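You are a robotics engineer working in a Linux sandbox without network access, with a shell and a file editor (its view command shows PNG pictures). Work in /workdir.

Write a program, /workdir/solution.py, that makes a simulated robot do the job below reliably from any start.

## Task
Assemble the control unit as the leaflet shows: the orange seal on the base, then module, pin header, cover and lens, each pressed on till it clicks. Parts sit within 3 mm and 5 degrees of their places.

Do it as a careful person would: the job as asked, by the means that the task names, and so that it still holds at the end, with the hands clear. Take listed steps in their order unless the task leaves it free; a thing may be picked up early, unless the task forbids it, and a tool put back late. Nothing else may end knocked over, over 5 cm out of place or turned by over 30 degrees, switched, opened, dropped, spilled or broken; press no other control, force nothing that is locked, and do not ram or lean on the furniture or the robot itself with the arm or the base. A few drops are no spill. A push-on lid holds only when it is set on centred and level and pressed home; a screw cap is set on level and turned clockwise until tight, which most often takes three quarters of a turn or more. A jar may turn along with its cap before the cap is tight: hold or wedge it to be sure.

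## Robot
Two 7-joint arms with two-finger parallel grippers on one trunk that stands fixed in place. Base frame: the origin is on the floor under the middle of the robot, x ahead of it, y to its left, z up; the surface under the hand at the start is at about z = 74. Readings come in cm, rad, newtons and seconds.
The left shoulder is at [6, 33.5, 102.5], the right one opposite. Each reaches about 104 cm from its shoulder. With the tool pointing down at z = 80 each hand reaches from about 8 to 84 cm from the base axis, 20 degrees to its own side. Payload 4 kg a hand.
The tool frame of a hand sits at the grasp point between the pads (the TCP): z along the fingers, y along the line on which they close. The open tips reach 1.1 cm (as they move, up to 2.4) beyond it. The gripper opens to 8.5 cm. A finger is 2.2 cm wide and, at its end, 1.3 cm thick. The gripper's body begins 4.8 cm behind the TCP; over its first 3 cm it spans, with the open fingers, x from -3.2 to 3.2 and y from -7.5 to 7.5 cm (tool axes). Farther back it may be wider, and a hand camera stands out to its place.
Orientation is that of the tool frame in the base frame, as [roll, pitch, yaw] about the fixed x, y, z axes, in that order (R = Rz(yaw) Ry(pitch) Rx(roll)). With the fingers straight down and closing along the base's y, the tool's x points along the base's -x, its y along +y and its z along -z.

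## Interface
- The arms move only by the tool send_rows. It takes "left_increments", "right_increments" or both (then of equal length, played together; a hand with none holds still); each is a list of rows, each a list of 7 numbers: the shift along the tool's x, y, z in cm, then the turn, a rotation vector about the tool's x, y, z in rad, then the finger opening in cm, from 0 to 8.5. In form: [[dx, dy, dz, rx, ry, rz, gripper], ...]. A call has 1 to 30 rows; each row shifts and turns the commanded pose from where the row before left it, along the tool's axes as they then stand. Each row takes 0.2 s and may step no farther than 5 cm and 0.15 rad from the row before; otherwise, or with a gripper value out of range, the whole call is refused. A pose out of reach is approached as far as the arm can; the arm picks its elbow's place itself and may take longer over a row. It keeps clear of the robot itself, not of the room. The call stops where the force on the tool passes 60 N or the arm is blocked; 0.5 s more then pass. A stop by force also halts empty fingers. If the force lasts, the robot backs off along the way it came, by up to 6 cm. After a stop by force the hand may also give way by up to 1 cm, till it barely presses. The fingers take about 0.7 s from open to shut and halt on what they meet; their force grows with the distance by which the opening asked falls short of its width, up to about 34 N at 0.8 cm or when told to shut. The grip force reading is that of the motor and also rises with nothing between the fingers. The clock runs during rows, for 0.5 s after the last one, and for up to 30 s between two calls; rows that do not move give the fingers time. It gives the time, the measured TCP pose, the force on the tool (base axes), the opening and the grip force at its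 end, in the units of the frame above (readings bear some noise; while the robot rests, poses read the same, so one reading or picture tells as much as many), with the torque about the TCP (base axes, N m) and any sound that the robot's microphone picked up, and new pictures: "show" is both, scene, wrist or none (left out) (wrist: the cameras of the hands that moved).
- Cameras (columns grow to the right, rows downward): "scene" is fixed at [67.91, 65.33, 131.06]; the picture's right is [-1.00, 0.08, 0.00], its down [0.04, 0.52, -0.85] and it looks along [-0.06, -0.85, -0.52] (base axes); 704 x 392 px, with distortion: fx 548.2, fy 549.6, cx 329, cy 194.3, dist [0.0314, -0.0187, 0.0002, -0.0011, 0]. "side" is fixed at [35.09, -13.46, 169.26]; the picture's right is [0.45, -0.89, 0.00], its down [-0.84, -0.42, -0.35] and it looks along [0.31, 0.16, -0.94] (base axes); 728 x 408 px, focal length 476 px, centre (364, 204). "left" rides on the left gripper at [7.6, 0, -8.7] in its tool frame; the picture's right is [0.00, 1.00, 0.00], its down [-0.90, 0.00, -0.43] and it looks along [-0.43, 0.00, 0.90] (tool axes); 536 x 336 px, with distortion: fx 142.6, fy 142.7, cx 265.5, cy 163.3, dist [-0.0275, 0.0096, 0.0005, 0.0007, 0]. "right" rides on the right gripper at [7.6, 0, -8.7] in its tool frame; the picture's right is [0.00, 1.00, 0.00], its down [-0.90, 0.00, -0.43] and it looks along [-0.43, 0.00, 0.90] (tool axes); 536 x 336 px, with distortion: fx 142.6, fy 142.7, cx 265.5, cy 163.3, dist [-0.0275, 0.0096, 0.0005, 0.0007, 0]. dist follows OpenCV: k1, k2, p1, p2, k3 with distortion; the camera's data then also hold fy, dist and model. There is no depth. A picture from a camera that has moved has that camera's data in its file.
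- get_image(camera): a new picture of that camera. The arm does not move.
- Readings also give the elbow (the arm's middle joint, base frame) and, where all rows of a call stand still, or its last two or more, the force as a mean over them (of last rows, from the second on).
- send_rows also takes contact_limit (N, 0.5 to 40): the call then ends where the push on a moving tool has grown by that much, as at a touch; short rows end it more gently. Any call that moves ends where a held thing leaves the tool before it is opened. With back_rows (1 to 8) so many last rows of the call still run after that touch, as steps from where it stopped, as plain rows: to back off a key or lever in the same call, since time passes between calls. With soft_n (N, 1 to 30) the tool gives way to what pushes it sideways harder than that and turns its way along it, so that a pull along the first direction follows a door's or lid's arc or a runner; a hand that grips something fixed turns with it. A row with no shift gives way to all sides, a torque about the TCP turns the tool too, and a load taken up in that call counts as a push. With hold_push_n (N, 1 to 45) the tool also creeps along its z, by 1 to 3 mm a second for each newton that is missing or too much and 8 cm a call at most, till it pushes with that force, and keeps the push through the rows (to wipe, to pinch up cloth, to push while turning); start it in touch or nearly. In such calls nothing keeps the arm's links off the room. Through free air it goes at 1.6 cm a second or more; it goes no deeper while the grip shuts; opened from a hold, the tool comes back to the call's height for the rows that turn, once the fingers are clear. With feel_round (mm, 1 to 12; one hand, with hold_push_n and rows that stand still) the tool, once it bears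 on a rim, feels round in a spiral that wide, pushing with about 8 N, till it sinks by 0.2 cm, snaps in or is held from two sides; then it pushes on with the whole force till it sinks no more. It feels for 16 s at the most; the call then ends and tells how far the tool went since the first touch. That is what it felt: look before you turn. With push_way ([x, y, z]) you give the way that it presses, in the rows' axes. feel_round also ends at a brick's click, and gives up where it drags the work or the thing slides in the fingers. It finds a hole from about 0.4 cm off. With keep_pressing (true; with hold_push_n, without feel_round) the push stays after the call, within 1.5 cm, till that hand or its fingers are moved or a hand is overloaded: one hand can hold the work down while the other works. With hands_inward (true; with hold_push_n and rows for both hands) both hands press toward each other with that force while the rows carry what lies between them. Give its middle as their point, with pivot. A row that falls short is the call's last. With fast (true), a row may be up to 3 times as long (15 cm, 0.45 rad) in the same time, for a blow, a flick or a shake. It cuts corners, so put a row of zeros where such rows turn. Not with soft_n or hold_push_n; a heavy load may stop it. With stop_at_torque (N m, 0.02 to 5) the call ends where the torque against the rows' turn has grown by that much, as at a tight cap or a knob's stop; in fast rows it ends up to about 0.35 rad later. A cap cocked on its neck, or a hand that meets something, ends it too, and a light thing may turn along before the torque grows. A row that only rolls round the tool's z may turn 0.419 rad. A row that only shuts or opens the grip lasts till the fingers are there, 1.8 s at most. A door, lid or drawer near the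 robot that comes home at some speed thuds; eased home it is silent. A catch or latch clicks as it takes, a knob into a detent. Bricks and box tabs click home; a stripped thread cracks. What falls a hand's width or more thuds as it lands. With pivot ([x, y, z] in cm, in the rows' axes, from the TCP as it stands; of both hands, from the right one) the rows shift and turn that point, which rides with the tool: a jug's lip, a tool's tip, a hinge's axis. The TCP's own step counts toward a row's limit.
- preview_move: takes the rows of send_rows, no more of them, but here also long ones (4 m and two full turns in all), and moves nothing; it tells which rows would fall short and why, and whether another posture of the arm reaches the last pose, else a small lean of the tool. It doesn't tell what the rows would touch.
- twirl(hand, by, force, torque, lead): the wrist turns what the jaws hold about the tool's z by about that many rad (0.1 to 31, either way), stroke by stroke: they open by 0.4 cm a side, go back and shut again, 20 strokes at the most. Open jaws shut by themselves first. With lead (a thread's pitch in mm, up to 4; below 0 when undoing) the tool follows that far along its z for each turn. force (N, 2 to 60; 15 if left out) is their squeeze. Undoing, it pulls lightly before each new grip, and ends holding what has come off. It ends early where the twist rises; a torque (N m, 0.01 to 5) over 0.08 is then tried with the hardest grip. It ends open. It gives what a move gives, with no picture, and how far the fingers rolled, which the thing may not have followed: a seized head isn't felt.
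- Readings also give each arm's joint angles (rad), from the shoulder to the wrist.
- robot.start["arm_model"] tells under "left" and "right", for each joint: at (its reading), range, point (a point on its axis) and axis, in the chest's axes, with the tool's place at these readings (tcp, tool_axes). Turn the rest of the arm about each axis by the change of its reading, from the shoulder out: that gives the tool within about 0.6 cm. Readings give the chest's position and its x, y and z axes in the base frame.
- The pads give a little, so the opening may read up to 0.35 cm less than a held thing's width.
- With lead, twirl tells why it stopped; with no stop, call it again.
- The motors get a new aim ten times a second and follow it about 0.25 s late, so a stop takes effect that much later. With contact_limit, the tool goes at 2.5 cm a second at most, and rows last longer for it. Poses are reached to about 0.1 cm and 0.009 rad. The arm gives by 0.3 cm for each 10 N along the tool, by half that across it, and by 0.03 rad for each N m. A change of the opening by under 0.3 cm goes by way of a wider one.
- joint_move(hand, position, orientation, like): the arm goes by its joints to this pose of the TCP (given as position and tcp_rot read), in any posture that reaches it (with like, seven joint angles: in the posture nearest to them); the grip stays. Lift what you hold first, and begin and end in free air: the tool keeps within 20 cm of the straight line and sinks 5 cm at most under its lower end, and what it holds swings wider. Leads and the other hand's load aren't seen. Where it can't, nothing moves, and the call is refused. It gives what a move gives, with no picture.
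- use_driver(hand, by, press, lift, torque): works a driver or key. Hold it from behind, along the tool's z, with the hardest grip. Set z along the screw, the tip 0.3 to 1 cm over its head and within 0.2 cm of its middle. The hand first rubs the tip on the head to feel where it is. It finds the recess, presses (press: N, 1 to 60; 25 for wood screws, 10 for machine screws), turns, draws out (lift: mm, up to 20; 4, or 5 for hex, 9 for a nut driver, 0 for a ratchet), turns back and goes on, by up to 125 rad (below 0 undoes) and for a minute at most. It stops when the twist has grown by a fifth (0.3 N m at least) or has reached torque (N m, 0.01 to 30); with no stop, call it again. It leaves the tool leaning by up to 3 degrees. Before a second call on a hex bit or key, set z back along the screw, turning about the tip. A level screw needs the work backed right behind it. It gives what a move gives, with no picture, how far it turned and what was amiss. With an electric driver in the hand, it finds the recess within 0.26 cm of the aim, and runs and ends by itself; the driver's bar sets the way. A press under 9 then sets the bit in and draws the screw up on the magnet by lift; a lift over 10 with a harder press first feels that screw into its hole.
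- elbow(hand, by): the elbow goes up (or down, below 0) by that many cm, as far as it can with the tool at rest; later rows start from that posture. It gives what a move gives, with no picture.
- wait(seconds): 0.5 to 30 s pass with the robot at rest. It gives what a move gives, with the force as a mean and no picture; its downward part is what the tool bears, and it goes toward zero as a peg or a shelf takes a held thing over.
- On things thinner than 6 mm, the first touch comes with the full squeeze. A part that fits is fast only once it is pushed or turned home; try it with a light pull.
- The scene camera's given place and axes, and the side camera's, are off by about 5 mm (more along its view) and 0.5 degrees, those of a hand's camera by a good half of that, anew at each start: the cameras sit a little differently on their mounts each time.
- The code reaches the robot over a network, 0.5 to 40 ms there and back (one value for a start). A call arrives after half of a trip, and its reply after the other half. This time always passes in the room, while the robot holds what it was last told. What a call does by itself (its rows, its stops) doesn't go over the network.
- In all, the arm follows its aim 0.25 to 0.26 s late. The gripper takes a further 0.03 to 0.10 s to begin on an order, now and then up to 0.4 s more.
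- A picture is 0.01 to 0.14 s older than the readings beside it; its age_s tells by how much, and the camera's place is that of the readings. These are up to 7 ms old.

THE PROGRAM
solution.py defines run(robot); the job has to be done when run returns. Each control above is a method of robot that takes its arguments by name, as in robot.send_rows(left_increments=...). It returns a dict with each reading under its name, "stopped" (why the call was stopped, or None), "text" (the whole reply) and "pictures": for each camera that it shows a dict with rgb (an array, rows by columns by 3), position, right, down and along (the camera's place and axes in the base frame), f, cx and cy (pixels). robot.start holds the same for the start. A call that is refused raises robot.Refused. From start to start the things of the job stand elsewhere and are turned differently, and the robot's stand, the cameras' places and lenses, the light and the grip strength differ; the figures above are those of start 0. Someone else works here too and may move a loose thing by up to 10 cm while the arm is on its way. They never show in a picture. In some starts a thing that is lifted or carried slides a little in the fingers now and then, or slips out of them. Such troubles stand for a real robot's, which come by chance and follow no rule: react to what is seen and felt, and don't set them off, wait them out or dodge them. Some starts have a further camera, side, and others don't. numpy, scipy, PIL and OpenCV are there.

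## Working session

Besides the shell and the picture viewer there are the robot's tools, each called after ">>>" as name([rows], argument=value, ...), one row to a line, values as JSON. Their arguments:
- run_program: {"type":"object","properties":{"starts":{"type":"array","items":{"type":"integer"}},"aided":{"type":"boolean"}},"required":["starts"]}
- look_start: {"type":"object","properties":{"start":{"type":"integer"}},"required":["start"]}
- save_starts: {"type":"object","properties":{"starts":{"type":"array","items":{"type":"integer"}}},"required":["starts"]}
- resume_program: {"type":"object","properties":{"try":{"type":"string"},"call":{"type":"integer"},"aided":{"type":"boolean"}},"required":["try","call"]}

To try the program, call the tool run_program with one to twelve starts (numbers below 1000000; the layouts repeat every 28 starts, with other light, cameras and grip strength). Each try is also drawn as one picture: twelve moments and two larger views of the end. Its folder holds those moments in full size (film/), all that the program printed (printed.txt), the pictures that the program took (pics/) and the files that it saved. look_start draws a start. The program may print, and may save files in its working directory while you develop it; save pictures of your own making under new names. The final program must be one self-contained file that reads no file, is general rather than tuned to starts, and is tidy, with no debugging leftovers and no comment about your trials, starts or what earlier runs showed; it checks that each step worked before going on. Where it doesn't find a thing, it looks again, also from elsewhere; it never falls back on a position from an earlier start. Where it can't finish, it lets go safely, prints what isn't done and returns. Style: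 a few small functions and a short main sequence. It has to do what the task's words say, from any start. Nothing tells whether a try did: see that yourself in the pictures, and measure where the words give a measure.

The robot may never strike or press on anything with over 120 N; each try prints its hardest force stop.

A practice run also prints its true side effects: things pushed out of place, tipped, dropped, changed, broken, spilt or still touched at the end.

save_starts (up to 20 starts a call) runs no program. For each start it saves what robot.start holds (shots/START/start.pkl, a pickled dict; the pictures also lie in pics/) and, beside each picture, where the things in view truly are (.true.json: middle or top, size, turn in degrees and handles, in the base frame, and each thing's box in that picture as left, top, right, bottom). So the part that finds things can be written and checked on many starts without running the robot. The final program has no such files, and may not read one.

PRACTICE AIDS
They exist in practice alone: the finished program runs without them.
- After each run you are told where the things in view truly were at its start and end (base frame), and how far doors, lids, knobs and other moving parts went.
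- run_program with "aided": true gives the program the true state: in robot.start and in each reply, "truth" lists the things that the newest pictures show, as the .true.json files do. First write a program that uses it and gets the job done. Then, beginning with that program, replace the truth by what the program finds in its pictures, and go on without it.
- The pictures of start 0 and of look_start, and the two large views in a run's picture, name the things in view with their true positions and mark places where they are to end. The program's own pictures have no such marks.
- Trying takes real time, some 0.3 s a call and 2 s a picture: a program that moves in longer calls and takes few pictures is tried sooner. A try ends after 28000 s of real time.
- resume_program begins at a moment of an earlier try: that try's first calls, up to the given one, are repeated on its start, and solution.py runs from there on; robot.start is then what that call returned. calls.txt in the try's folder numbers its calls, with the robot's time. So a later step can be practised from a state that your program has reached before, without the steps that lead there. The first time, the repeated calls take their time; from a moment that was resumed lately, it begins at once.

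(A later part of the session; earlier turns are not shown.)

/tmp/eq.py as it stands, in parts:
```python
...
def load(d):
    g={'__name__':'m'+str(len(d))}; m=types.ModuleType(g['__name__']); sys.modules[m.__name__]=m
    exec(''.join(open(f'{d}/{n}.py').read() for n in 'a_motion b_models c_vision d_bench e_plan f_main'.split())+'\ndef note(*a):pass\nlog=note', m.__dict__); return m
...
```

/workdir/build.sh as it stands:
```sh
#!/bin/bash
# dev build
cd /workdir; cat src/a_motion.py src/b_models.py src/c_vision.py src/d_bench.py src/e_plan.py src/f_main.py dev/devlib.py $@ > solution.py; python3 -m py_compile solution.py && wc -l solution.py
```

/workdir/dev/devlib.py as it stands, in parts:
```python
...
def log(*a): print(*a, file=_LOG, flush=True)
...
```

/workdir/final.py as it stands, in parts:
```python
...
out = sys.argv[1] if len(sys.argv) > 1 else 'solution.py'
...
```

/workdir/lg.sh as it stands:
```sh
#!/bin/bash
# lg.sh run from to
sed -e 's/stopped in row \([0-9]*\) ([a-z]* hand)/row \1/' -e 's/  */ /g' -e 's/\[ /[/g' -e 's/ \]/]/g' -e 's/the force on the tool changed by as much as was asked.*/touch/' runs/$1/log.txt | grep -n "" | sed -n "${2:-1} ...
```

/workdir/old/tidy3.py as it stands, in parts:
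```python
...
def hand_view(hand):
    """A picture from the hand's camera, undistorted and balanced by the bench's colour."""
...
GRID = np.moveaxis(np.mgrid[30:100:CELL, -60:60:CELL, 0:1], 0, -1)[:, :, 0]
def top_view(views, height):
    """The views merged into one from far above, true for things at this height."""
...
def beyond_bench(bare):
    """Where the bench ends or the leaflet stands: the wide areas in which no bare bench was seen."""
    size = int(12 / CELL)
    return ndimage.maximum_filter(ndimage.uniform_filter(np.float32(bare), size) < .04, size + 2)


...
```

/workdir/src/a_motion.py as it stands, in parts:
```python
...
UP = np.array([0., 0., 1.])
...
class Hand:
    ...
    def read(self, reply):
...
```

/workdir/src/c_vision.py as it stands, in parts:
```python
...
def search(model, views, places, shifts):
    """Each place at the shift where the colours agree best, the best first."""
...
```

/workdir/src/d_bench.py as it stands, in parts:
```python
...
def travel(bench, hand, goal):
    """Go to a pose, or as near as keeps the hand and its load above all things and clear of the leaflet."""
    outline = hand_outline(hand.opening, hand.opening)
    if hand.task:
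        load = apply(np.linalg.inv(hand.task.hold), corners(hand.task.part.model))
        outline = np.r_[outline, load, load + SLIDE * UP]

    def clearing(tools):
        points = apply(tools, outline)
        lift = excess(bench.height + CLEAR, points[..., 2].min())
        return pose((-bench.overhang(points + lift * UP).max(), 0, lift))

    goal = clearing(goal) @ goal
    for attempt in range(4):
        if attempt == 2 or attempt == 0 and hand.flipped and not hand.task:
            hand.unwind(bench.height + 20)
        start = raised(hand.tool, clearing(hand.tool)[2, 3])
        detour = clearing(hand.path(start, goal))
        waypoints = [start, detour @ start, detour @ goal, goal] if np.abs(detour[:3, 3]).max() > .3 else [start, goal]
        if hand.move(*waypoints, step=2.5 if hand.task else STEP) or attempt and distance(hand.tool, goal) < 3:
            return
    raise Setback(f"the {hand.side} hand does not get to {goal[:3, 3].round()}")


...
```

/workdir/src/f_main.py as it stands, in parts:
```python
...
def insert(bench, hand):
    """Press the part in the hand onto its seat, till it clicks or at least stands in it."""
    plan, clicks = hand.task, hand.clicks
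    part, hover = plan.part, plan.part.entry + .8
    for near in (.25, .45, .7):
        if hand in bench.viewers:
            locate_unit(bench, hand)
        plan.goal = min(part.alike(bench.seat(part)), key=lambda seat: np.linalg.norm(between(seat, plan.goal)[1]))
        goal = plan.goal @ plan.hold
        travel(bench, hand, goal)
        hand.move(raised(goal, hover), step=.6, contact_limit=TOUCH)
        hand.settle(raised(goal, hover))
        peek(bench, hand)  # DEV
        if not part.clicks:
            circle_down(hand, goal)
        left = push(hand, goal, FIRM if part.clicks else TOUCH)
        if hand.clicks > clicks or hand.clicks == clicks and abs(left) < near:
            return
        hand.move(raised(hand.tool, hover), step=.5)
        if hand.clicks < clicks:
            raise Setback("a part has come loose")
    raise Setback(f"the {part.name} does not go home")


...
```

```bash
cd /workdir && cp old/tidy3.py solution.py; W=260 ./lg.sh 050_start8 1 40; ls runs/050_start8/pics | grep png | sort -n | head -40 | tr '\n' ' '; sed -n 60,135p runs/050_start8/calls.txt | tr '\n' ';'
```

```text
1:levels [np.float32(170.0), np.float32(125.0)] ['left', 'right']
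2: > left 64s [57.94 -0.02 76.38] row 16: touch
3:felt left [58. 0. 74.] 73.984 [-1. 0.9 0.5] [-0.17 0.1 -0.]
4:locate base l #11 at [58.6 -24.62 74.73] yaw 10 tilt 0.1 share [0.79 0.87 0.87] | err [0. -0.12 0.02] yaw 0 true tilt 0
5:locate base r #14 at [58.53 -24.59 74.73] yaw 10 tilt 0.1 share [0.8 0.87 0.8] | err [-0.07 -0.09 0.02] yaw 0 true tilt 0
6:locate seal l #17 at [60.36 13.52 75.12] yaw 144 tilt 10.1 share [0.86 0.87 0.87] | err [0.06 -0.08 0.02] yaw -0 true tilt 10
7:PLAN seal cost 2.19 left width 5.8 hold [-0.25 0. 1.97] lean 16/25 roll 0.3/-1.2 direct True [89s real]
8:hover seal l #18 at [60.36 13.53 75.12] yaw 144 tilt 10.1 share [0.86 0.87 0.87 0.89] | err [0.06 -0.07 0.02] yaw -0 true tilt 10
9: took 5.77 [-0.02 0.06 0.] [0.2 -0.7 0.2] 20.0
10:locate base l #19 at [58.58 -24.61 74.73] yaw 10 tilt 0.1 share [0.85] | err [-0.02 -0.11 0.02] yaw 0 true tilt 0
11: truly off [-0.12 -0.08] slid -0.03 tilt 1 yaw 0
12: > left 166s [58.79 -24.58 76.69] row 3: touch
13: pushed [0.1 0. -0.27] 1.4 0 row 3: touch
14: moved housing base [58.6, -24.5, 74.7] -> [57.2, -16.4, 82.1] -81.0 23
15:locate base l #21 at [60.49 -21.62 74.73] yaw 151 tilt 0.0 share [-0.] | err [3.29 -5.22 -7.38] yaw -128 true tilt 23
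16: > left 176s [67.94 -19.1 83.95] left hand out of reach, approached as far as the arm can: row 8 (row 8: joint 4 at its end (1 is at the shoulder); short by 1.0 cm and 0.052 rad)
17: > left 177s [69.39 -19.14 83.97] left hand out of reach, approached as far as the arm can: row 3 (row 3: joint 4 at its end (1 is at the shoulder); short by 1.8 cm and 0.105 rad)
18: > left 179s [69.2 -19.06 86.69] left hand out of reach, approached as far as the arm can: row 3 (row 3: joint 4 at its end (1 is at the shoulder); short by 1.3 cm and 0.0 rad)
19: unwound [42.01 54.97 93.03] [-0.595, 0.393, -0.063, 1.766, 0.03, 0.984, 2.522]
20: > left 191s [45.03 49.86 92.41] heard: thud, thud | row 5: the held thing left the tool
21: > left 192s [44.88 50.12 92.37] heard: thud
22:SETBACK the seal has slipped out of the fingers
23: moved housing base [57.2, -16.4, 82.1] -> [66.4, 1.9, 74.7] -10.0 0
24: moved frame seal [57.2, -16.4, 82.3] -> [-92.9, 136.4, 0.2] -124.0 0
25:locate base r #24 at [61.35 -21.73 74.73] yaw 76 tilt 0.0 share [-0. -0. -0.] | err [-5.05 -23.63 0.02] yaw 86 true tilt 0
26:locate base r #27 at [67.99 -1.71 74.74] yaw -101 tilt 0.1 share [0.02 0.07 0.13] | err [1.59 -3.61 0.03] yaw -91 true tilt 0
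27:locate base l #36 at [66.47 1.84 74.74] yaw -10 tilt 0.1 share [0.56 0.63 0.55] | err [0.07 -0.06 0.03] yaw -0 true tilt 0
28:sits seal l #36 at [66.55 1.86 74.84] yaw -10 tilt 2.9 share [0. 0. 0.] | err [159.45 -134.54 74.64] yaw -66 true tilt 0 | vs expected [0.08 0.05 0.19] [2.7 -1. 0.2]
29:locate seal l #39 at [43.49 47.16 76.29] yaw -69 tilt 71.6 share [0. 0. 0.] | err [136.39 -89.24 76.09] yaw 55 true tilt 0
30:locate seal r #42 at [94.54 -27.11 75.38] yaw 2 tilt 61.5 share [-0. -0. 0.] | err [187.44 -163.51 75.18] yaw -54 true tilt 0
31:locate seal r #51 at [95.12 -27.24 74.26] yaw 18 tilt 58.3 share [0. -0. -0.] | err [188.02 -163.64 74.06] yaw -38 true tilt 0
32:locate seal r #54 at [92.67 -21.51 74.86] yaw -8 tilt 92.0 share [0. 0. 0.] | err [185.57 -157.91 74.66] yaw -64 true tilt 0
33:locate seal l #57 at [48.75 3.38 76.3] yaw -112 tilt 68.2 share [0. 0. 0.] | err [141.65 -133.02 76.1] yaw 12 true tilt 0
34:locate seal l #66 at [46.34 2.91 74.39] yaw 148 tilt 97.6 share [-0. -0. -0.] | err [139.24 -133.49 74.19] yaw -88 true tilt 0
35:locate seal r #69 at [99.2 -20.93 75.98] yaw 0 tilt 83.8 share [0. 0. 0.] | err [192.1 -157.33 75.78] yaw -56 true tilt 0
36:locate seal r #72 at [92.21 -23.67 76.45] yaw 162 tilt 86.1 share [0. 0. -0.] | err [185.11 -160.07 76.25] yaw -74 true tilt 0
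37:locate seal r #81 at [91.76 -27.01 74.16] yaw 22 tilt 53.5 share [0. -0. -0.] | err [184.66 -163.41 73.96] yaw -34 true tilt 0
38:END real 475s cpu 48s sim 590s pictures 82
000_left.png 000_right.png 000_scene.png 000_side.png 002_left.png 004_right.png 011_left.png 015_left.png 019_left.png 024_right.png 028_right.png 031_right.png 036_left.png 047_left.png 051_left.png 054_left.png 059_right.png 063_right.png 067_right.png 072_left.png 076_left.png 079_left.png 084_left.png 100_left.png 108_left.png 119_left.png 135_right.png 139_right.png 142_right.png 146_right.png 149_right.png 152_right.png 157_left.png 160_left.png 164_left.png 168_right.png 172_right.png 175_right.png 180_left.png 183_left.png 60 117.5 s get_image;61 121.5 s send_rows;62 122.3 s send_rows;63 122.3 s get_image;64 122.9 s preview_move;65 126.9 s send_rows;66 127.6 s send_rows;67 127.6 s get_image;68 129.4 s send_rows;69 130.8 s send_rows;70 132.7 s send_rows;71 133.5 s send_rows;72 134.2 s send_rows;73 135.0 s send_rows;74 135.7 s send_rows;75 136.4 s send_rows;76 138.0 s send_rows;77 139.5 s send_rows;78 140.8 s send_rows;79 144.4 s send_rows;80 145.1 s send_rows;81 145.2 s get_image;82 149.5 s send_rows;83 151.9 s send_rows;84 152.6 s send_rows;85 153.4 s send_rows;86 154.1 s send_rows;87 155.0 s send_rows;88 155.0 s get_image;89 156.8 s send_rows;90 162.9 s send_rows;91 163.9 s send_rows;92 165.0 s send_rows;93 166.2 s send_rows;94 167.5 s send_rows;95 171.7 s send_rows;96 172.4 s send_rows;97 172.4 s get_image;98 175.8 s send_rows;99 177.2 s send_rows;100 179.1 s send_rows;101 181.5 s send_rows;102 189.4 s joint_move;103 190.8 s send_rows;104 192.2 s send_rows;105 193.7 s send_rows;106 194.7 s send_rows;107 196.4 s send_rows;108 197.5 s send_rows;109 200.2 s send_rows;110 200.9 s send_rows;111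 201.0 s get_image;112 205.0 s send_rows;113 205.7 s send_rows;114 205.7 s get_image;115 209.7 s send_rows;116 210.4 s send_rows;117 210.5 s get_image;118 215.8 s send_rows;119 216.5 s send_rows;120 216.5 s get_image;121 220.6 s send_rows;122 221.3 s send_rows;123 221.4 s get_image;124 225.3 s send_rows;125 226.1 s send_rows;126 226.1 s get_image;127 232.4 s send_rows;128 235.0 s send_rows;129 235.7 s send_rows;130 235.7 s get_image;131 241.5 s send_rows;132 242.3 s send_rows;133 242.3 s get_image;134 245.5 s send_rows;135 246.2 s send_rows;
```

View /workdir/runs/050_start8/film.png

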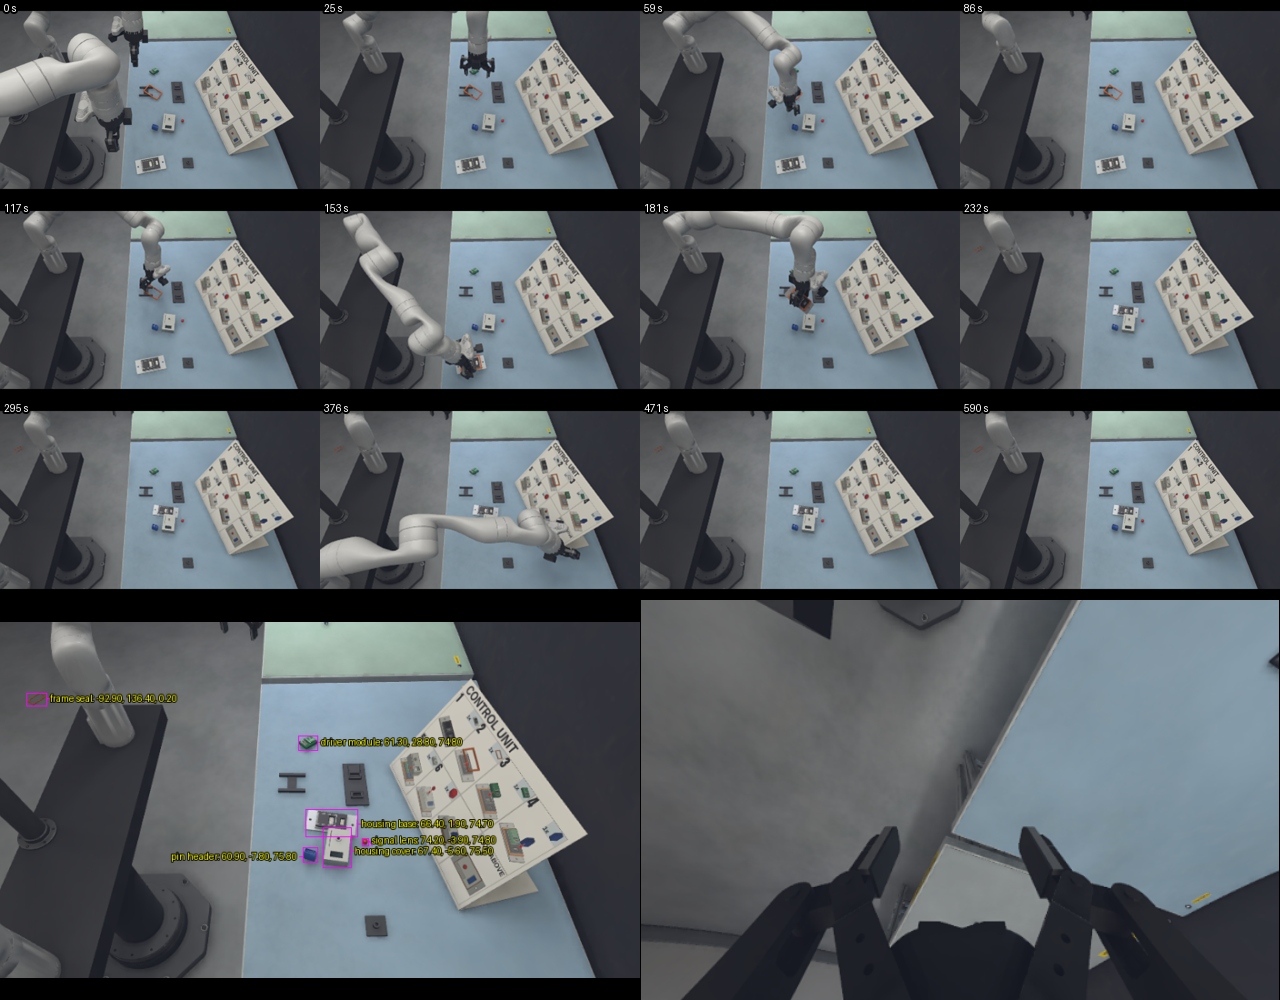

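```bash
cd /workdir && cat > dev/sealstat.py <<'E'
import glob,re,sys,numpy as np
rows=[]
for f in sorted(glob.glob('runs/*/log.txt')):
    run=f.split('/')[1]
    if int(run[:3])<int(sys.argv[1]): continue
    part=None; hold=False; seq=[]
    L=open(f).read().split('\n')
    for i,l in enumerate(L):
        s=re.sub(r'\s+',' ',l.strip()).replace('[ ','[').replace(' ]',']')
        if s.startswith('PLAN'):
            part=s.split()[1]; direct='direct True' in s; lean=re.search(r'lean (\S+)',s).group(1); n=0; h=re.search(r'hold (\[.*?\])',s).group(1)
        elif s.startswith('took'): hold=True
        elif s.startswith(('SETBACK','sits')) or s.startswith('locate '+str(part)): hold=False
        elif s.startswith('pushed') and hold and direct:
            n+=1; v=[float(x) for x in re.search(r'\[(.*?)\]',s).group(1).split()]
            rows.append((part,n,run,lean,h,v,s.split(']')[1][:12]))
        elif s.startswith('unwound') and hold: print('UNWOUND with load',run,part)
        elif s.startswith('moved housing base'):
            z=float(re.search(r'-> \[.*?,.*?, (.*?)\]',s).group(1))
            if z>75.2: print('BASE UP',run,part,s)
for p in ('seal','module','header','cover','lens'):
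    r=[x for x in rows if x[0]==p]; print(p,'first pushes',sum(x[1]==1 for x in r),'retries',sum(x[1]>1 for x in r))
z=np.array([-x[5][2] for x in rows if x[0]=='seal' and x[1]==1]); print(np.percentile(z,[0,5,25,50,75,90,95,100]))
for i,x in enumerate(rows):
    if x[0]=='seal' and (x[1]>1 or -x[5][2]>.18): print(x)
E
python3 dev/sealstat.py 19
```

```text
UNWOUND with load 022_start25 lens
UNWOUND with load 023_start12 cover
UNWOUND with load 029_start2000 header
UNWOUND with load 029_start2000 header
BASE UP 029_start2003 seal moved housing base [57.3, -5.2, 74.7] -> [52.3, 0.0, 81.6] 134.0 20
BASE UP 029_start2003 seal moved housing base [52.3, 0.0, 81.6] -> [65.2, 15.7, 81.9] -178.0 20
BASE UP 029_start2003 seal moved housing base [65.2, 15.7, 81.9] -> [67.5, 14.0, 81.8] -141.0 20
UNWOUND with load 029_start2010 cover
UNWOUND with load 032_start2004 cover
UNWOUND with load 032_start2011 module
UNWOUND with load 043_start4009 module
UNWOUND with load 043_start4009 module
UNWOUND with load 044_start4017 header
UNWOUND with load 044_start4017 header
UNWOUND with load 049_start6007 lens
BASE UP 050_start8 seal moved housing base [58.6, -24.5, 74.7] -> [57.2, -16.4, 82.1] -81.0 23
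UNWOUND with load 050_start8 seal
seal first pushes 123 retries 5
module first pushes 131 retries 20
header first pushes 125 retries 13
cover first pushes 117 retries 6
lens first pushes 180 retries 42
[-0.06  -0.029  0.     0.03   0.07   0.18   0.249  0.39 ]
('seal', 1, '023_start15', '3/6', '[0.2 0. 1.8]', [-0.01, 0.03, -0.25], ' -0.1 0 stop')
('seal', 1, '024_start8', '9/18', '[2.73 0. 1.94]', [0.09, 0.01, -0.24], ' 2.4 0 stopp')
('seal', 2, '024_start8', '9/18', '[2.73 0. 1.94]', [0.13, 0.02, -0.36], ' -0.8 0 stop')
('seal', 1, '026_start1016', '16/25', '[-0.25 0. 1.97]', [0.22, -0.06, -0.21], ' 1.1 0 stopp')
('seal', 2, '026_start1016', '16/25', '[-0.25 0. 1.97]', [0.17, -0.05, -0.33], ' -1.0 0 stop')
('seal', 1, '027_start1030', '7/0', '[0. 0. 1.69]', [0.01, 0.02, -0.2], ' 1.2 0 stopp')
('seal', 1, '029_start2003', '2/18', '[0.6 0. 1.94]', [0.05, -0.04, -0.27], ' 0.6 0 stopp')
('seal', 1, '029_start2007', '9/0', '[-1.07 0. 1.69]', [-0.05, -0.03, -0.26], ' 1.4 0 stopp')
('seal', 2, '029_start2007', '9/0', '[-1.07 0. 1.69]', [0.05, -0.02, -0.25], ' 1.1 0 stopp')
('seal', 1, '032_start2007', '9/0', '[-1.07 0. 1.69]', [-0.01, -0.01, -0.28], ' -0.2 0 stop')
('seal', 2, '032_start2007', '9/0', '[-1.07 0. 1.69]', [-0.05, -0.04, -0.26], ' 4.1 0 None')
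('seal', 1, '034_start64004', '16/6', '[-0.86 0. 1.8]', [-0.04, 0.03, -0.39], ' -5.9 0 stop')
('seal', 1, '043_start4005', '10/0', '[-1.07 0. 1.69]', [0.1, -0.06, -0.23], ' 2.6 0 None')
('seal', 1, '043_start4009', '3/0', '[0. 0. 1.69]', [-0.01, -0.03, -0.31], ' -0.1 0 stop')
('seal', 2, '043_start4009', '3/0', '[0. 0. 1.69]', [-0.01, 0.01, -0.28], ' -1.0 0 stop')
('seal', 1, '044_start4012', '16/25', '[0.82 0. 1.97]', [0.11, -0.0, -0.2], ' 3.5 0 None')
('seal', 1, '050_start8', '16/25', '[-0.25 0. 1.97]', [0.1, 0.0, -0.27], ' 1.4 0 stopp')
```

```bash
cd /workdir && python3 - <<'E'
import cv2,numpy as np
d='runs/050_start8/pics/'
ims=[cv2.imread(d+n+'_left.png') for n in ('100','108','119')]
ims=[cv2.resize(i[100:336,118:418],None,fx=2,fy=2,interpolation=cv2.INTER_CUBIC) for i in ims]
cv2.imwrite('/tmp/s8.png',np.hstack(ims))
E
W=230 ./lg.sh 050_start2 1 400 | grep "PLAN\|SETBACK\|SCEN\|took\|SHOVE" | sed -n '14,200p' | cut -c1-130
```

```text
51:PLAN module cost 1.50 right width 4.6 hold [0. 0.71 2.96] lean 65/25 roll 1.7/1.3 direct True [519s real]
53: took 4.62 [0.1 0.18 -0.26] [5. 2.6 22.8] 23.2
61:PLAN header cost 1.41 left width 2.8 hold [1.4 0. 3.61] lean 65/25 roll 1.8/-1.0 direct True [576s real]
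63: took 2.82 [0.06 0.1 -0.02] [-0.4 0.1 0.3] 23.2
70:PLAN cover cost 0.19 right width 5.5 hold [0. 0. 2.6] lean 0/0 roll 0.9/-0.0 direct True [649s real]
72: took 5.55 [0. -0. 0.03] [0.9 0.6 1.1] 23.1
74:SETBACK the cover has slipped out of the fingers
80:PLAN cover cost 0.42 right width 5.5 hold [0. 0. 2.6] lean 0/0 roll 0.9/-0.0 direct True [737s real]
82: took 5.49 [-0.03 -0.04 -0.05] [0.7 0. -0.6] 23.1
89:PLAN lens cost 0.11 right width 1.3 hold [0. 0. 3.09] lean 0/0 roll -0.1/-0.0 direct True [800s real]
91: took 1.29 [0.08 -0.03 0.05] [0.2 -0.2 0.6] 22.7
92:SCENARIO drop [55.29 0.12 83.24]
93:SETBACK the lens has slipped out of the fingers
98:PLAN lens cost 6.41 left width 1.3 hold [-1.43 0. 2.74] lean 25/65 roll 2.3/1.8 direct False [882s real]
100: took 1.28 [0.03 -0.09 0.01] [0.3 -0.7 -0.1] 23.0
106:PLAN lens cost 2.45 left width 1.3 hold [2.08 0. 2.26] lean 18/70 roll -1.6/1.9 direct True [939s real]
108:SCENARIO short
109: took 0.90 [0.04 -0.07 -0.69] [0. 0.5 0.1] 0.0
110:SETBACK the fingers missed the lens
114:PLAN lens cost 6.08 left width 1.3 hold [2.08 0. 2.26] lean 18/70 roll -1.6/1.9 direct True [990s real]
116:SCENARIO short
117: took 0.70 [-0.03 0.02 -0.69] [0.1 -0.6 -0.4] 0.1
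118:SETBACK the fingers missed the lens
122:PLAN lens cost 7.86 left width 1.3 hold [2.08 0. 2.26] lean 19/70 roll -1.6/1.9 direct True [1033s real]
124:SCENARIO short
125: took 0.88 [0.02 -0.03 -0.71] [-0.2 0.4 -0.6] 0.0
126:SETBACK the fingers missed the lens
130:PLAN lens cost 7.22 left width 1.3 hold [1.43 0. 3.24] lean 65/25 roll 1.8/-1.1 direct True [1071s real]
132: took 0.89 [-0. -0.02 -0.01] [0.2 -0.3 -0.5] 0.1
133:SETBACK the fingers missed the lens
138:PLAN lens cost 1.62 right width 1.3 hold [1.88 0. 2.26] lean 15/70 roll 2.0/1.6 direct True [1117s real]
140:SCENARIO short
141: took 0.75 [-0.03 -0.03 -0.72] [0. -0.3 -0.6] 0.1
142:SETBACK the fingers missed the lens
146:PLAN lens cost 7.71 right width 1.7 hold [-1.97 -0.6 0.85] lean 60/0 roll 0.9/-1.4 direct False [1225s real]
148: took 1.67 [-0.01 0.02 -0.05] [0.5 -0.5 3.6] 22.8
155:PLAN lens cost 2.45 left width 1.3 hold [2.08 0. 2.26] lean 19/70 roll -1.1/1.9 direct True [1294s real]
157:SCENARIO short
158: took 0.73 [0.06 0.03 -0.75] [-0.1 -0.2 0.9] 0.1
159:SETBACK the fingers missed the lens
163:PLAN lens cost 3.45 left width 1.3 hold [2.08 0. 2.26] lean 19/70 roll -1.1/1.9 direct True [1341s real]
165:SCENARIO short
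166: took 0.75 [-0.06 0.05 -0.65] [-0.7 0.1 0.2] 0.1
167:SETBACK the fingers missed the lens
171:PLAN lens cost 6.37 left width 1.3 hold [2.08 0. 2.26] lean 18/70 roll -1.2/1.9 direct True [1385s real]
173:SCENARIO short
174: took 0.73 [0.07 0.06 -0.69] [0.9 0.8 -0.1] 0.0
175:SETBACK the fingers missed the lens
179:PLAN lens cost 8.75 right width 1.7 hold [-2.27 0.6 0.85] lean 58/0 roll 2.1/1.8 direct False [1464s real]
181: took 1.65 [0.06 -0.07 -0.01] [0.3 -0.5 0.3] 22.9
188:PLAN lens cost 3.25 left width 1.3 hold [2.08 0. 2.26] lean 20/70 roll -1.1/1.9 direct True [1552s real]
190:SCENARIO short
191: took 0.73 [0.01 0.04 -0.74] [-0.6 -0.8 0.4] 0.1
192:SETBACK the fingers missed the lens
196:PLAN lens cost 4.39 left width 1.3 hold [2.08 0. 2.26] lean 20/70 roll -1.1/1.9 direct True [1610s real]
198:SCENARIO short
199: took 0.76 [0.02 -0.01 -0.6] [-0.4 0. 0.] 0.0
200:SETBACK the fingers missed the lens
204:PLAN lens cost 7.63 left width 1.3 hold [2.08 0. 2.26] lean 18/70 roll -1.1/1.9 direct True [1674s real]
206:SCENARIO short
207: took 0.76 [-0.02 0.01 -0.7] [0.2 0.6 0.1] 0.1
208:SETBACK the fingers missed the lens
212:PLAN lens cost 9.57 left width 1.3 hold [-1.72 0. -0.9] lean 60/57 roll -1.7/-1.8 direct False [1784s real]
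214: took 1.27 [0.04 0.07 -0.1] [0.2 0.6 0.4] 21.9
221:PLAN lens cost 5.44 left width 1.3 hold [2.08 0. 2.26] lean 18/70 roll -1.1/1.9 direct True [1859s real]
223:SCENARIO short
224: took 0.70 [-0.01 0.01 -0.7] [0. 0.2 0.2] 0.0
225:SETBACK the fingers missed the lens
229:PLAN lens cost 6.35 left width 1.3 hold [2.08 0. 2.26] lean 19/70 roll -1.1/1.9 direct True [1908s real]
231:SCENARIO short
232: took 0.84 [0.06 -0.01 -0.67] [0.2 0.7 -0.2] 0.1
233:SETBACK the fingers missed the lens
237:PLAN lens cost 9.24 left width 1.3 hold [-1.63 0. -0.99] lean 67/65 roll -1.8/-1.7 direct False [2004s real]
239: took 1.28 [-0.01 0.03 -0.02] [-0.1 -0.3 -0.4] 22.6
246:PLAN lens cost 5.33 left width 1.3 hold [2.08 0. 2.26] lean 20/70 roll -1.2/1.9 direct True [2079s real]
248:SCENARIO short
249: took 0.90 [0. -0.04 -0.7] [-0.4 0.2 0.5] 0.0
250:SETBACK the fingers missed the lens
254:PLAN lens cost 6.20 left width 1.3 hold [-2.08 0. 2.26] lean 20/70 roll -1.2/1.9 direct True [2148s real]
256:SCENARIO short
257: took 0.70 [0.06 -0.01 -0.66] [0.3 0.1 0.6] 0.1
258:SETBACK the fingers missed the lens
262:PLAN lens cost 10.99 left width 1.3 hold [-1.43 0. -0.91] lean 65/65 roll -1.8/-1.8 direct False [2248s real]
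264: took 1.29 [0.01 -0.04 0.02] [0.1 -0.6 -0.2] 21.6
266:SETBACK the lens has slipped out of the fingers
271:PLAN lens cost 7.35 left width 1.3 hold [2.08 0. 2.26] lean 20/70 roll -1.2/1.9 direct True [2336s real]
273:SCENARIO short
274: took 0.77 [-0.03 0.02 -0.72] [0. 0.8 1.1] 0.1
275:SETBACK the fingers missed the lens
```

View /tmp/s8.png

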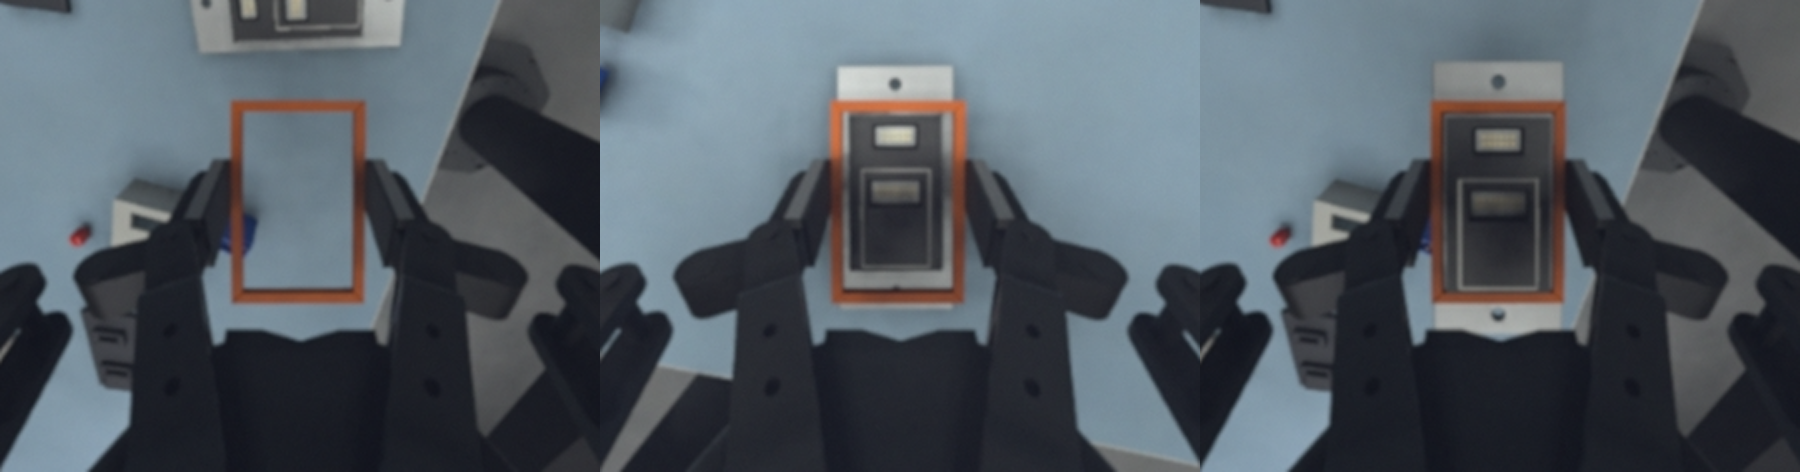

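```bash
cd /workdir && for r in 029_start2000 029_start2010 032_start2004 032_start2011 043_start4009 044_start4017 049_start6007; do echo "== $r"; python3 - runs/$r/log.txt <<'E'
import sys,re
L=[re.sub(r'\s+',' ',l.strip()).replace('[ ','[').replace(' ]',']').replace('hand out of reach, approached as far as the arm can','OOR').replace(' (1 is at the shoulder)','') for l in open(sys.argv[1])]
hold=False; start=0; show=False
for i,s in enumerate(L):
    if s.startswith('PLAN'): start=i; part=s.split()[1]
    if s.startswith('took'): hold=True
    if s.startswith('unwound') and hold: show=True
    if hold and (s.startswith(('SETBACK','sits','pushed')) ):
        if show:
            for t in L[start:i+1]:
                if not t.startswith(('hover','took','truly')): print('  ',t[:190])
        hold=show=False
E
done
```

```text
== 029_start2000
== 029_start2010
== 032_start2004
== 032_start2011
   PLAN module cost 0.35 right width 3.2 hold [0.24 0. 2.99] lean 2/6 roll 2.5/1.1 direct True [298s real]
   > right 316s [72.98 -7.43 83.11] right OOR: row 13 (row 13: joint 4 at its end; short by 2.4 cm and 0.0 rad)
   > right 317s [73.48 -8.33 83.19] right OOR: row 2 (row 2: joint 4 at its end; short by 1.2 cm and 0.0 rad)
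   > right 318s [73.28 -8.47 85.78] right OOR: row 3 (row 3: joint 4 at its end; short by 1.4 cm and 0.0 rad)
   unwound [41.97 -55.02 93.08] [-0.599, 0.394, -0.063, 1.761, 0.028, 0.991, 2.524]
   > right 329s [75.37 -14.99 83.66] right OOR: row 23 (row 23: joint 4 at its end; short by 0.7 cm and 0.017 rad)
   > right 330s [75.44 -14.79 83.5] right OOR: row 2 (row 2: joint 4 at its end; short by 1.4 cm and 0.017 rad)
   SCENARIO drop module [75.44 -14.79 83.5]
   SETBACK the module has slipped out of the fingers
== 043_start4009
== 044_start4017
== 049_start6007
   PLAN lens cost 2.45 right width 1.3 hold [2.08 0. 2.26] lean 20/70 roll 1.4/-1.3 direct True [223s real]
   moved signal lens [63.9, -0.2, 74.7] -> [69.0, -4.8, 74.7] 33.0 90
   SETBACK the lens is no longer where it was
```

```bash
cd /workdir && python3 - <<'E'
import pickle,sys,numpy as np,cv2,importlib.util
spec=importlib.util.spec_from_file_location('S','/workdir/old/tidy3.py'); S=importlib.util.module_from_spec(spec); sys.modules['S']=S; spec.loader.exec_module(S)
class R:
    def get_image(s,camera): return {'pictures':{camera:s.pic}}
class H:
    mount=np.eye(4); balance=1; grip=8.5; task=None
    def stay(s): pass
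for run in ('050_start8','050_start2','050_start1','050_start4'):
    P,_=pickle.load(open(f'runs/{run}/rec.pkl','rb')); vs=[]
    for p in P[2:8]:
        h=H(); h.robot=R(); h.side=p['side']; h.tool=p['tool']; q=dict(p['pic']); q['rgb']=cv2.imdecode(q['rgb'],1); h.robot.pic=q; vs.append(S.hand_view(h))
    bare=S.top_view(vs,74).evidence[S.BENCH]>0; out=S.beyond_bench(bare)
    print(run,[(y,S.GRID[~out[:,int((y+60)/.25)],0,0][[0,-1]].tolist()) for y in (-45,-30,0,30,45) if (~out[:,int((y+60)/.25)]).any()])
E
```

```text
050_start8 [(-45, [48.0, 83.25]), (-30, [48.0, 87.5]), (0, [48.0, 86.75]), (30, [48.0, 87.25]), (45, [47.5, 83.5])]
050_start2 [(-45, [38.5, 83.0]), (-30, [38.5, 75.0]), (0, [38.25, 76.5]), (30, [38.0, 88.0]), (45, [38.0, 83.0])]
050_start1 [(-45, [42.75, 84.0]), (-30, [43.0, 87.25]), (0, [43.5, 85.25]), (30, [43.25, 82.75]), (45, [43.25, 83.25])]
050_start4 [(-45, [42.5, 83.0]), (-30, [42.75, 84.75]), (0, [43.25, 86.0]), (30, [43.0, 87.5]), (45, [43.25, 83.5])]
```

```bash
cd /workdir && python3 - <<'E'
import glob,re
n=0
for f in sorted(glob.glob('runs/*/log.txt')):
    run=f.split('/')[1]
    if int(run[:3])<19: continue
    L=[re.sub(r'\s+',' ',l.strip()).replace('[ ','[').replace(' ]',']').replace('hand out of reach, approached as far as the arm can','OOR').replace(' (1 is at the shoulder)','') for l in open(f)]
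    hold=False
    for i,s in enumerate(L):
        if s.startswith('PLAN'): start=i; hold=False; part=s.split()[1]
        if s.startswith('took'): hold=True; n+=1
        if s.startswith(('SETBACK','sits','pushed')) : hold=s.startswith('pushed') and i+1<len(L) and L[i+1].startswith(('locate base','moved housing'))
        if hold and 'OOR' in s: print(run,part,s[:150])
        if s.startswith('unwound') and hold: print(run,part,'UNWOUND; next:',' || '.join(t[:90] for t in L[i+1:i+3]))
print(n)
E
```

```text
021_start11 cover > left 1237s [65.27 -8.92 83.1] left OOR: row 5 (row 5: joint 4 at its end; short by 0.6 cm and 0.0 rad)
021_start11 cover > left 1238s [65.44 -8.9 83.05] left OOR: row 2 (row 2: joint 4 at its end; short by 1.6 cm and 0.0 rad)
021_start11 cover > left 1240s [65.23 -8.79 85.61] left OOR: row 2 (row 2: joint 4 at its end; short by 1.0 cm and 0.0 rad)
021_start11 cover > left 1241s [65.42 -8.81 85.48] left OOR: row 2 (row 2: joint 4 at its end; short by 1.9 cm and 0.0 rad)
021_start11 cover > left 1242s [65.48 -8.85 85.37] left OOR: row 2 (row 2: joint 4 at its end; short by 1.9 cm and 0.0 rad)
021_start14 cover > right 1284s [63.06 -12.32 81.26] right OOR: row 2 (row 2: joint 7 at its end; short by 0.1 cm and 0.07 rad)
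021_start14 cover > right 1285s [63.05 -12.32 81.29] right OOR: row 2 (row 2: joint 7 at its end; short by 0.1 cm and 0.122 rad)
021_start14 cover > right 1408s [55.7 -22.93 81.32] right OOR: row 5 (row 5: joint 7 at its end; short by 0.0 cm and 0.122 rad)
021_start14 cover > right 1409s [55.71 -22.9 81.36] right OOR: row 2 (row 2: joint 7 at its end; short by 0.1 cm and 0.122 rad)
022_start25 lens > left 455s [67.38 -0.17 83.35] left OOR: row 12 (row 12: joint 4 at its end; short by 0.3 cm and 0.07 rad)
022_start25 lens > left 456s [66.8 -0.76 83.28] left OOR: row 3 (row 3: joint 4 at its end; short by 0.3 cm and 0.052 rad)
022_start25 lens UNWOUND; next: > left 472s [63.2 -1.04 83.55] left OOR: row 26 (row 26: joint 4 at its end; short by 1.5  || > left 474s [63.28 -1.11 83.55] left OOR: row 2 (row 2: joint 4 at its end; short by 1.8 c
022_start25 lens > left 472s [63.2 -1.04 83.55] left OOR: row 26 (row 26: joint 4 at its end; short by 1.5 cm and 0.017 rad)
022_start25 lens > left 474s [63.28 -1.11 83.55] left OOR: row 2 (row 2: joint 4 at its end; short by 1.8 cm and 0.017 rad)
022_start8 lens > right 333s [73.57 -6.28 83.39] right OOR: row 8 (row 8: joint 4 at its end; short by 0.7 cm and 0.0 rad)
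022_start8 lens > right 334s [74.07 -6.88 83.45] right OOR: row 2 (row 2: joint 4 at its end; short by 0.9 cm and 0.0 rad)
023_start12 cover UNWOUND; next: PLAN lens cost 3.83 right width 1.3 hold [-1.43 0. 3.24] lean 25/65 roll -1.8/-1.6 direct  || SCENARIO relay lens
029_start2001 cover > right 583s [69.82 1.84 83.3] right OOR: row 18 (row 18: joint 4 at its end; short by 2.1 cm and 0.0 rad)
029_start2001 cover > right 584s [69.84 2.02 83.26] right OOR: row 2 (row 2: joint 4 at its end; short by 2.2 cm and 0.0 rad)
029_start2001 cover > right 585s [69.53 1.98 85.94] right OOR: row 2 (row 2: joint 4 at its end; short by 1.0 cm and 0.017 rad)
029_start2001 cover > right 586s [69.53 2.29 85.72] right OOR: row 2 (row 2: joint 4 at its end; short by 1.9 cm and 0.0 rad)
029_start2001 cover > right 587s [69.58 2.59 85.64] right OOR: row 2 (row 2: joint 4 at its end; short by 2.0 cm and 0.017 rad)
029_start2010 cover UNWOUND; next: locate base l #90 at [63.66 1.99 74.74] yaw 175 tilt 0.2 share [0.72 0.79 0.79] | err [0.0 || sits cover l #90 at [63.6 1.97 75.68] yaw 175 tilt 2.4 share [0. 0. 0.] | err [-4.5 13.67 
029_start2011 module > right 310s [72.98 -7.29 83.08] right OOR: row 13 (row 13: joint 4 at its end; short by 2.4 cm and 0.0 rad)
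029_start2011 module > right 311s [73.46 -8.2 83.17] right OOR: row 2 (row 2: joint 4 at its end; short by 1.2 cm and 0.017 rad)
029_start2011 module > right 312s [73.29 -8.25 86.78] right OOR: row 3 (row 3: joint 4 at its end; short by 1.9 cm and 0.122 rad)
029_start2011 module > right 313s [73.81 -9.08 86.22] right OOR: row 2 (row 2: joint 4 at its end; short by 1.2 cm and 0.035 rad)
029_start2011 module > right 314s [74.26 -9.77 85.59] right OOR: row 2 (row 2: joint 4 at its end; short by 1.1 cm and 0.035 rad)
032_start2007 header > right 652s [65.77 -1.79 83.05] right OOR: row 7 (row 7: joint 4 at its end; short by 1.9 cm and 0.0 rad)
032_start2007 header > right 653s [66.09 -2.02 83.05] right OOR: row 2 (row 2: joint 4 at its end; short by 1.9 cm and 0.0 rad)
032_start2011 module > right 316s [72.98 -7.43 83.11] right OOR: row 13 (row 13: joint 4 at its end; short by 2.4 cm and 0.0 rad)
032_start2011 module > right 317s [73.48 -8.33 83.19] right OOR: row 2 (row 2: joint 4 at its end; short by 1.2 cm and 0.0 rad)
032_start2011 module > right 318s [73.28 -8.47 85.78] right OOR: row 3 (row 3: joint 4 at its end; short by 1.4 cm and 0.0 rad)
032_start2011 module UNWOUND; next: > right 329s [75.37 -14.99 83.66] right OOR: row 23 (row 23: joint 4 at its end; short by  || > right 330s [75.44 -14.79 83.5] right OOR: row 2 (row 2: joint 4 at its end; short by 1.4
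032_start2011 module > right 329s [75.37 -14.99 83.66] right OOR: row 23 (row 23: joint 4 at its end; short by 0.7 cm and 0.017 rad)
032_start2011 module > right 330s [75.44 -14.79 83.5] right OOR: row 2 (row 2: joint 4 at its end; short by 1.4 cm and 0.017 rad)
049_start6007 lens UNWOUND; next: moved signal lens [57.5, -15.0, 76.3] -> [63.9, -0.2, 74.7] -149.0 90 || locate lens r #32 at [63.99 -0.12 74.63] yaw 94 tilt 88.5 share [0.97 0.95 0.94] | err [0.
050_start8 seal > left 176s [67.94 -19.1 83.95] left OOR: row 8 (row 8: joint 4 at its end; short by 1.0 cm and 0.052 rad)
050_start8 seal > left 177s [69.39 -19.14 83.97] left OOR: row 3 (row 3: joint 4 at its end; short by 1.8 cm and 0.105 rad)
050_start8 seal > left 179s [69.2 -19.06 86.69] left OOR: row 3 (row 3: joint 4 at its end; short by 1.3 cm and 0.0 rad)
050_start8 seal UNWOUND; next: > left 191s [45.03 49.86 92.41] heard: thud, thud | stopped in row 5 (left hand): the held || > left 192s [44.88 50.12 92.37] heard: thud
1188
```

```bash
cd /workdir && python3 - <<'E'
def sub(p,a,b):
    t=open(p).read(); assert t.count(a)==1,(p,a); open(p,'w').write(t.replace(a,b))
sub('src/d_bench.py',"if attempt == 2 or attempt == 0 and hand.flipped and not hand.task:","if not hand.task and (attempt == 2 or attempt == 0 and hand.flipped):")
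sub('src/f_main.py','''    """Press the part in the hand onto its seat, till it clicks or at least stands in it."""
''','''    """Press the part in the hand onto its seat, till it clicks or at least stands in it.

    Once the seal is low it is not lifted again: the base is just as wide and could come along between the fingers.
    """
''')
sub('src/f_main.py',"for near in (.25, .45, .7):","for near in (.25, .45, .7) if part.clicks else (.7, .7, .7):")
E
sed -n '/^def insert/,/^def set_down/p' src/f_main.py; ./build.sh
```

```text
def insert(bench, hand):
    """Press the part in the hand onto its seat, till it clicks or at least stands in it.

    Once the seal is low it is not lifted again: the base is just as wide and could come along between the fingers.
    """
    plan, clicks = hand.task, hand.clicks
    part, hover = plan.part, plan.part.entry + .8
    for near in (.25, .45, .7) if part.clicks else (.7, .7, .7):
        if hand in bench.viewers:
            locate_unit(bench, hand)
        plan.goal = min(part.alike(bench.seat(part)), key=lambda seat: np.linalg.norm(between(seat, plan.goal)[1]))
        goal = plan.goal @ plan.hold
        travel(bench, hand, goal)
        hand.move(raised(goal, hover), step=.6, contact_limit=TOUCH)
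        hand.settle(raised(goal, hover))
        peek(bench, hand)  # DEV
        if not part.clicks:
            circle_down(hand, goal)
        left = push(hand, goal, FIRM if part.clicks else TOUCH)
        if hand.clicks > clicks or hand.clicks == clicks and abs(left) < near:
            return
        hand.move(raised(hand.tool, hover), step=.5)
        if hand.clicks < clicks:
            raise Setback("a part has come loose")
    raise Setback(f"the {part.name} does not go home")


def set_down(bench, hand):
1396 solution.py
```

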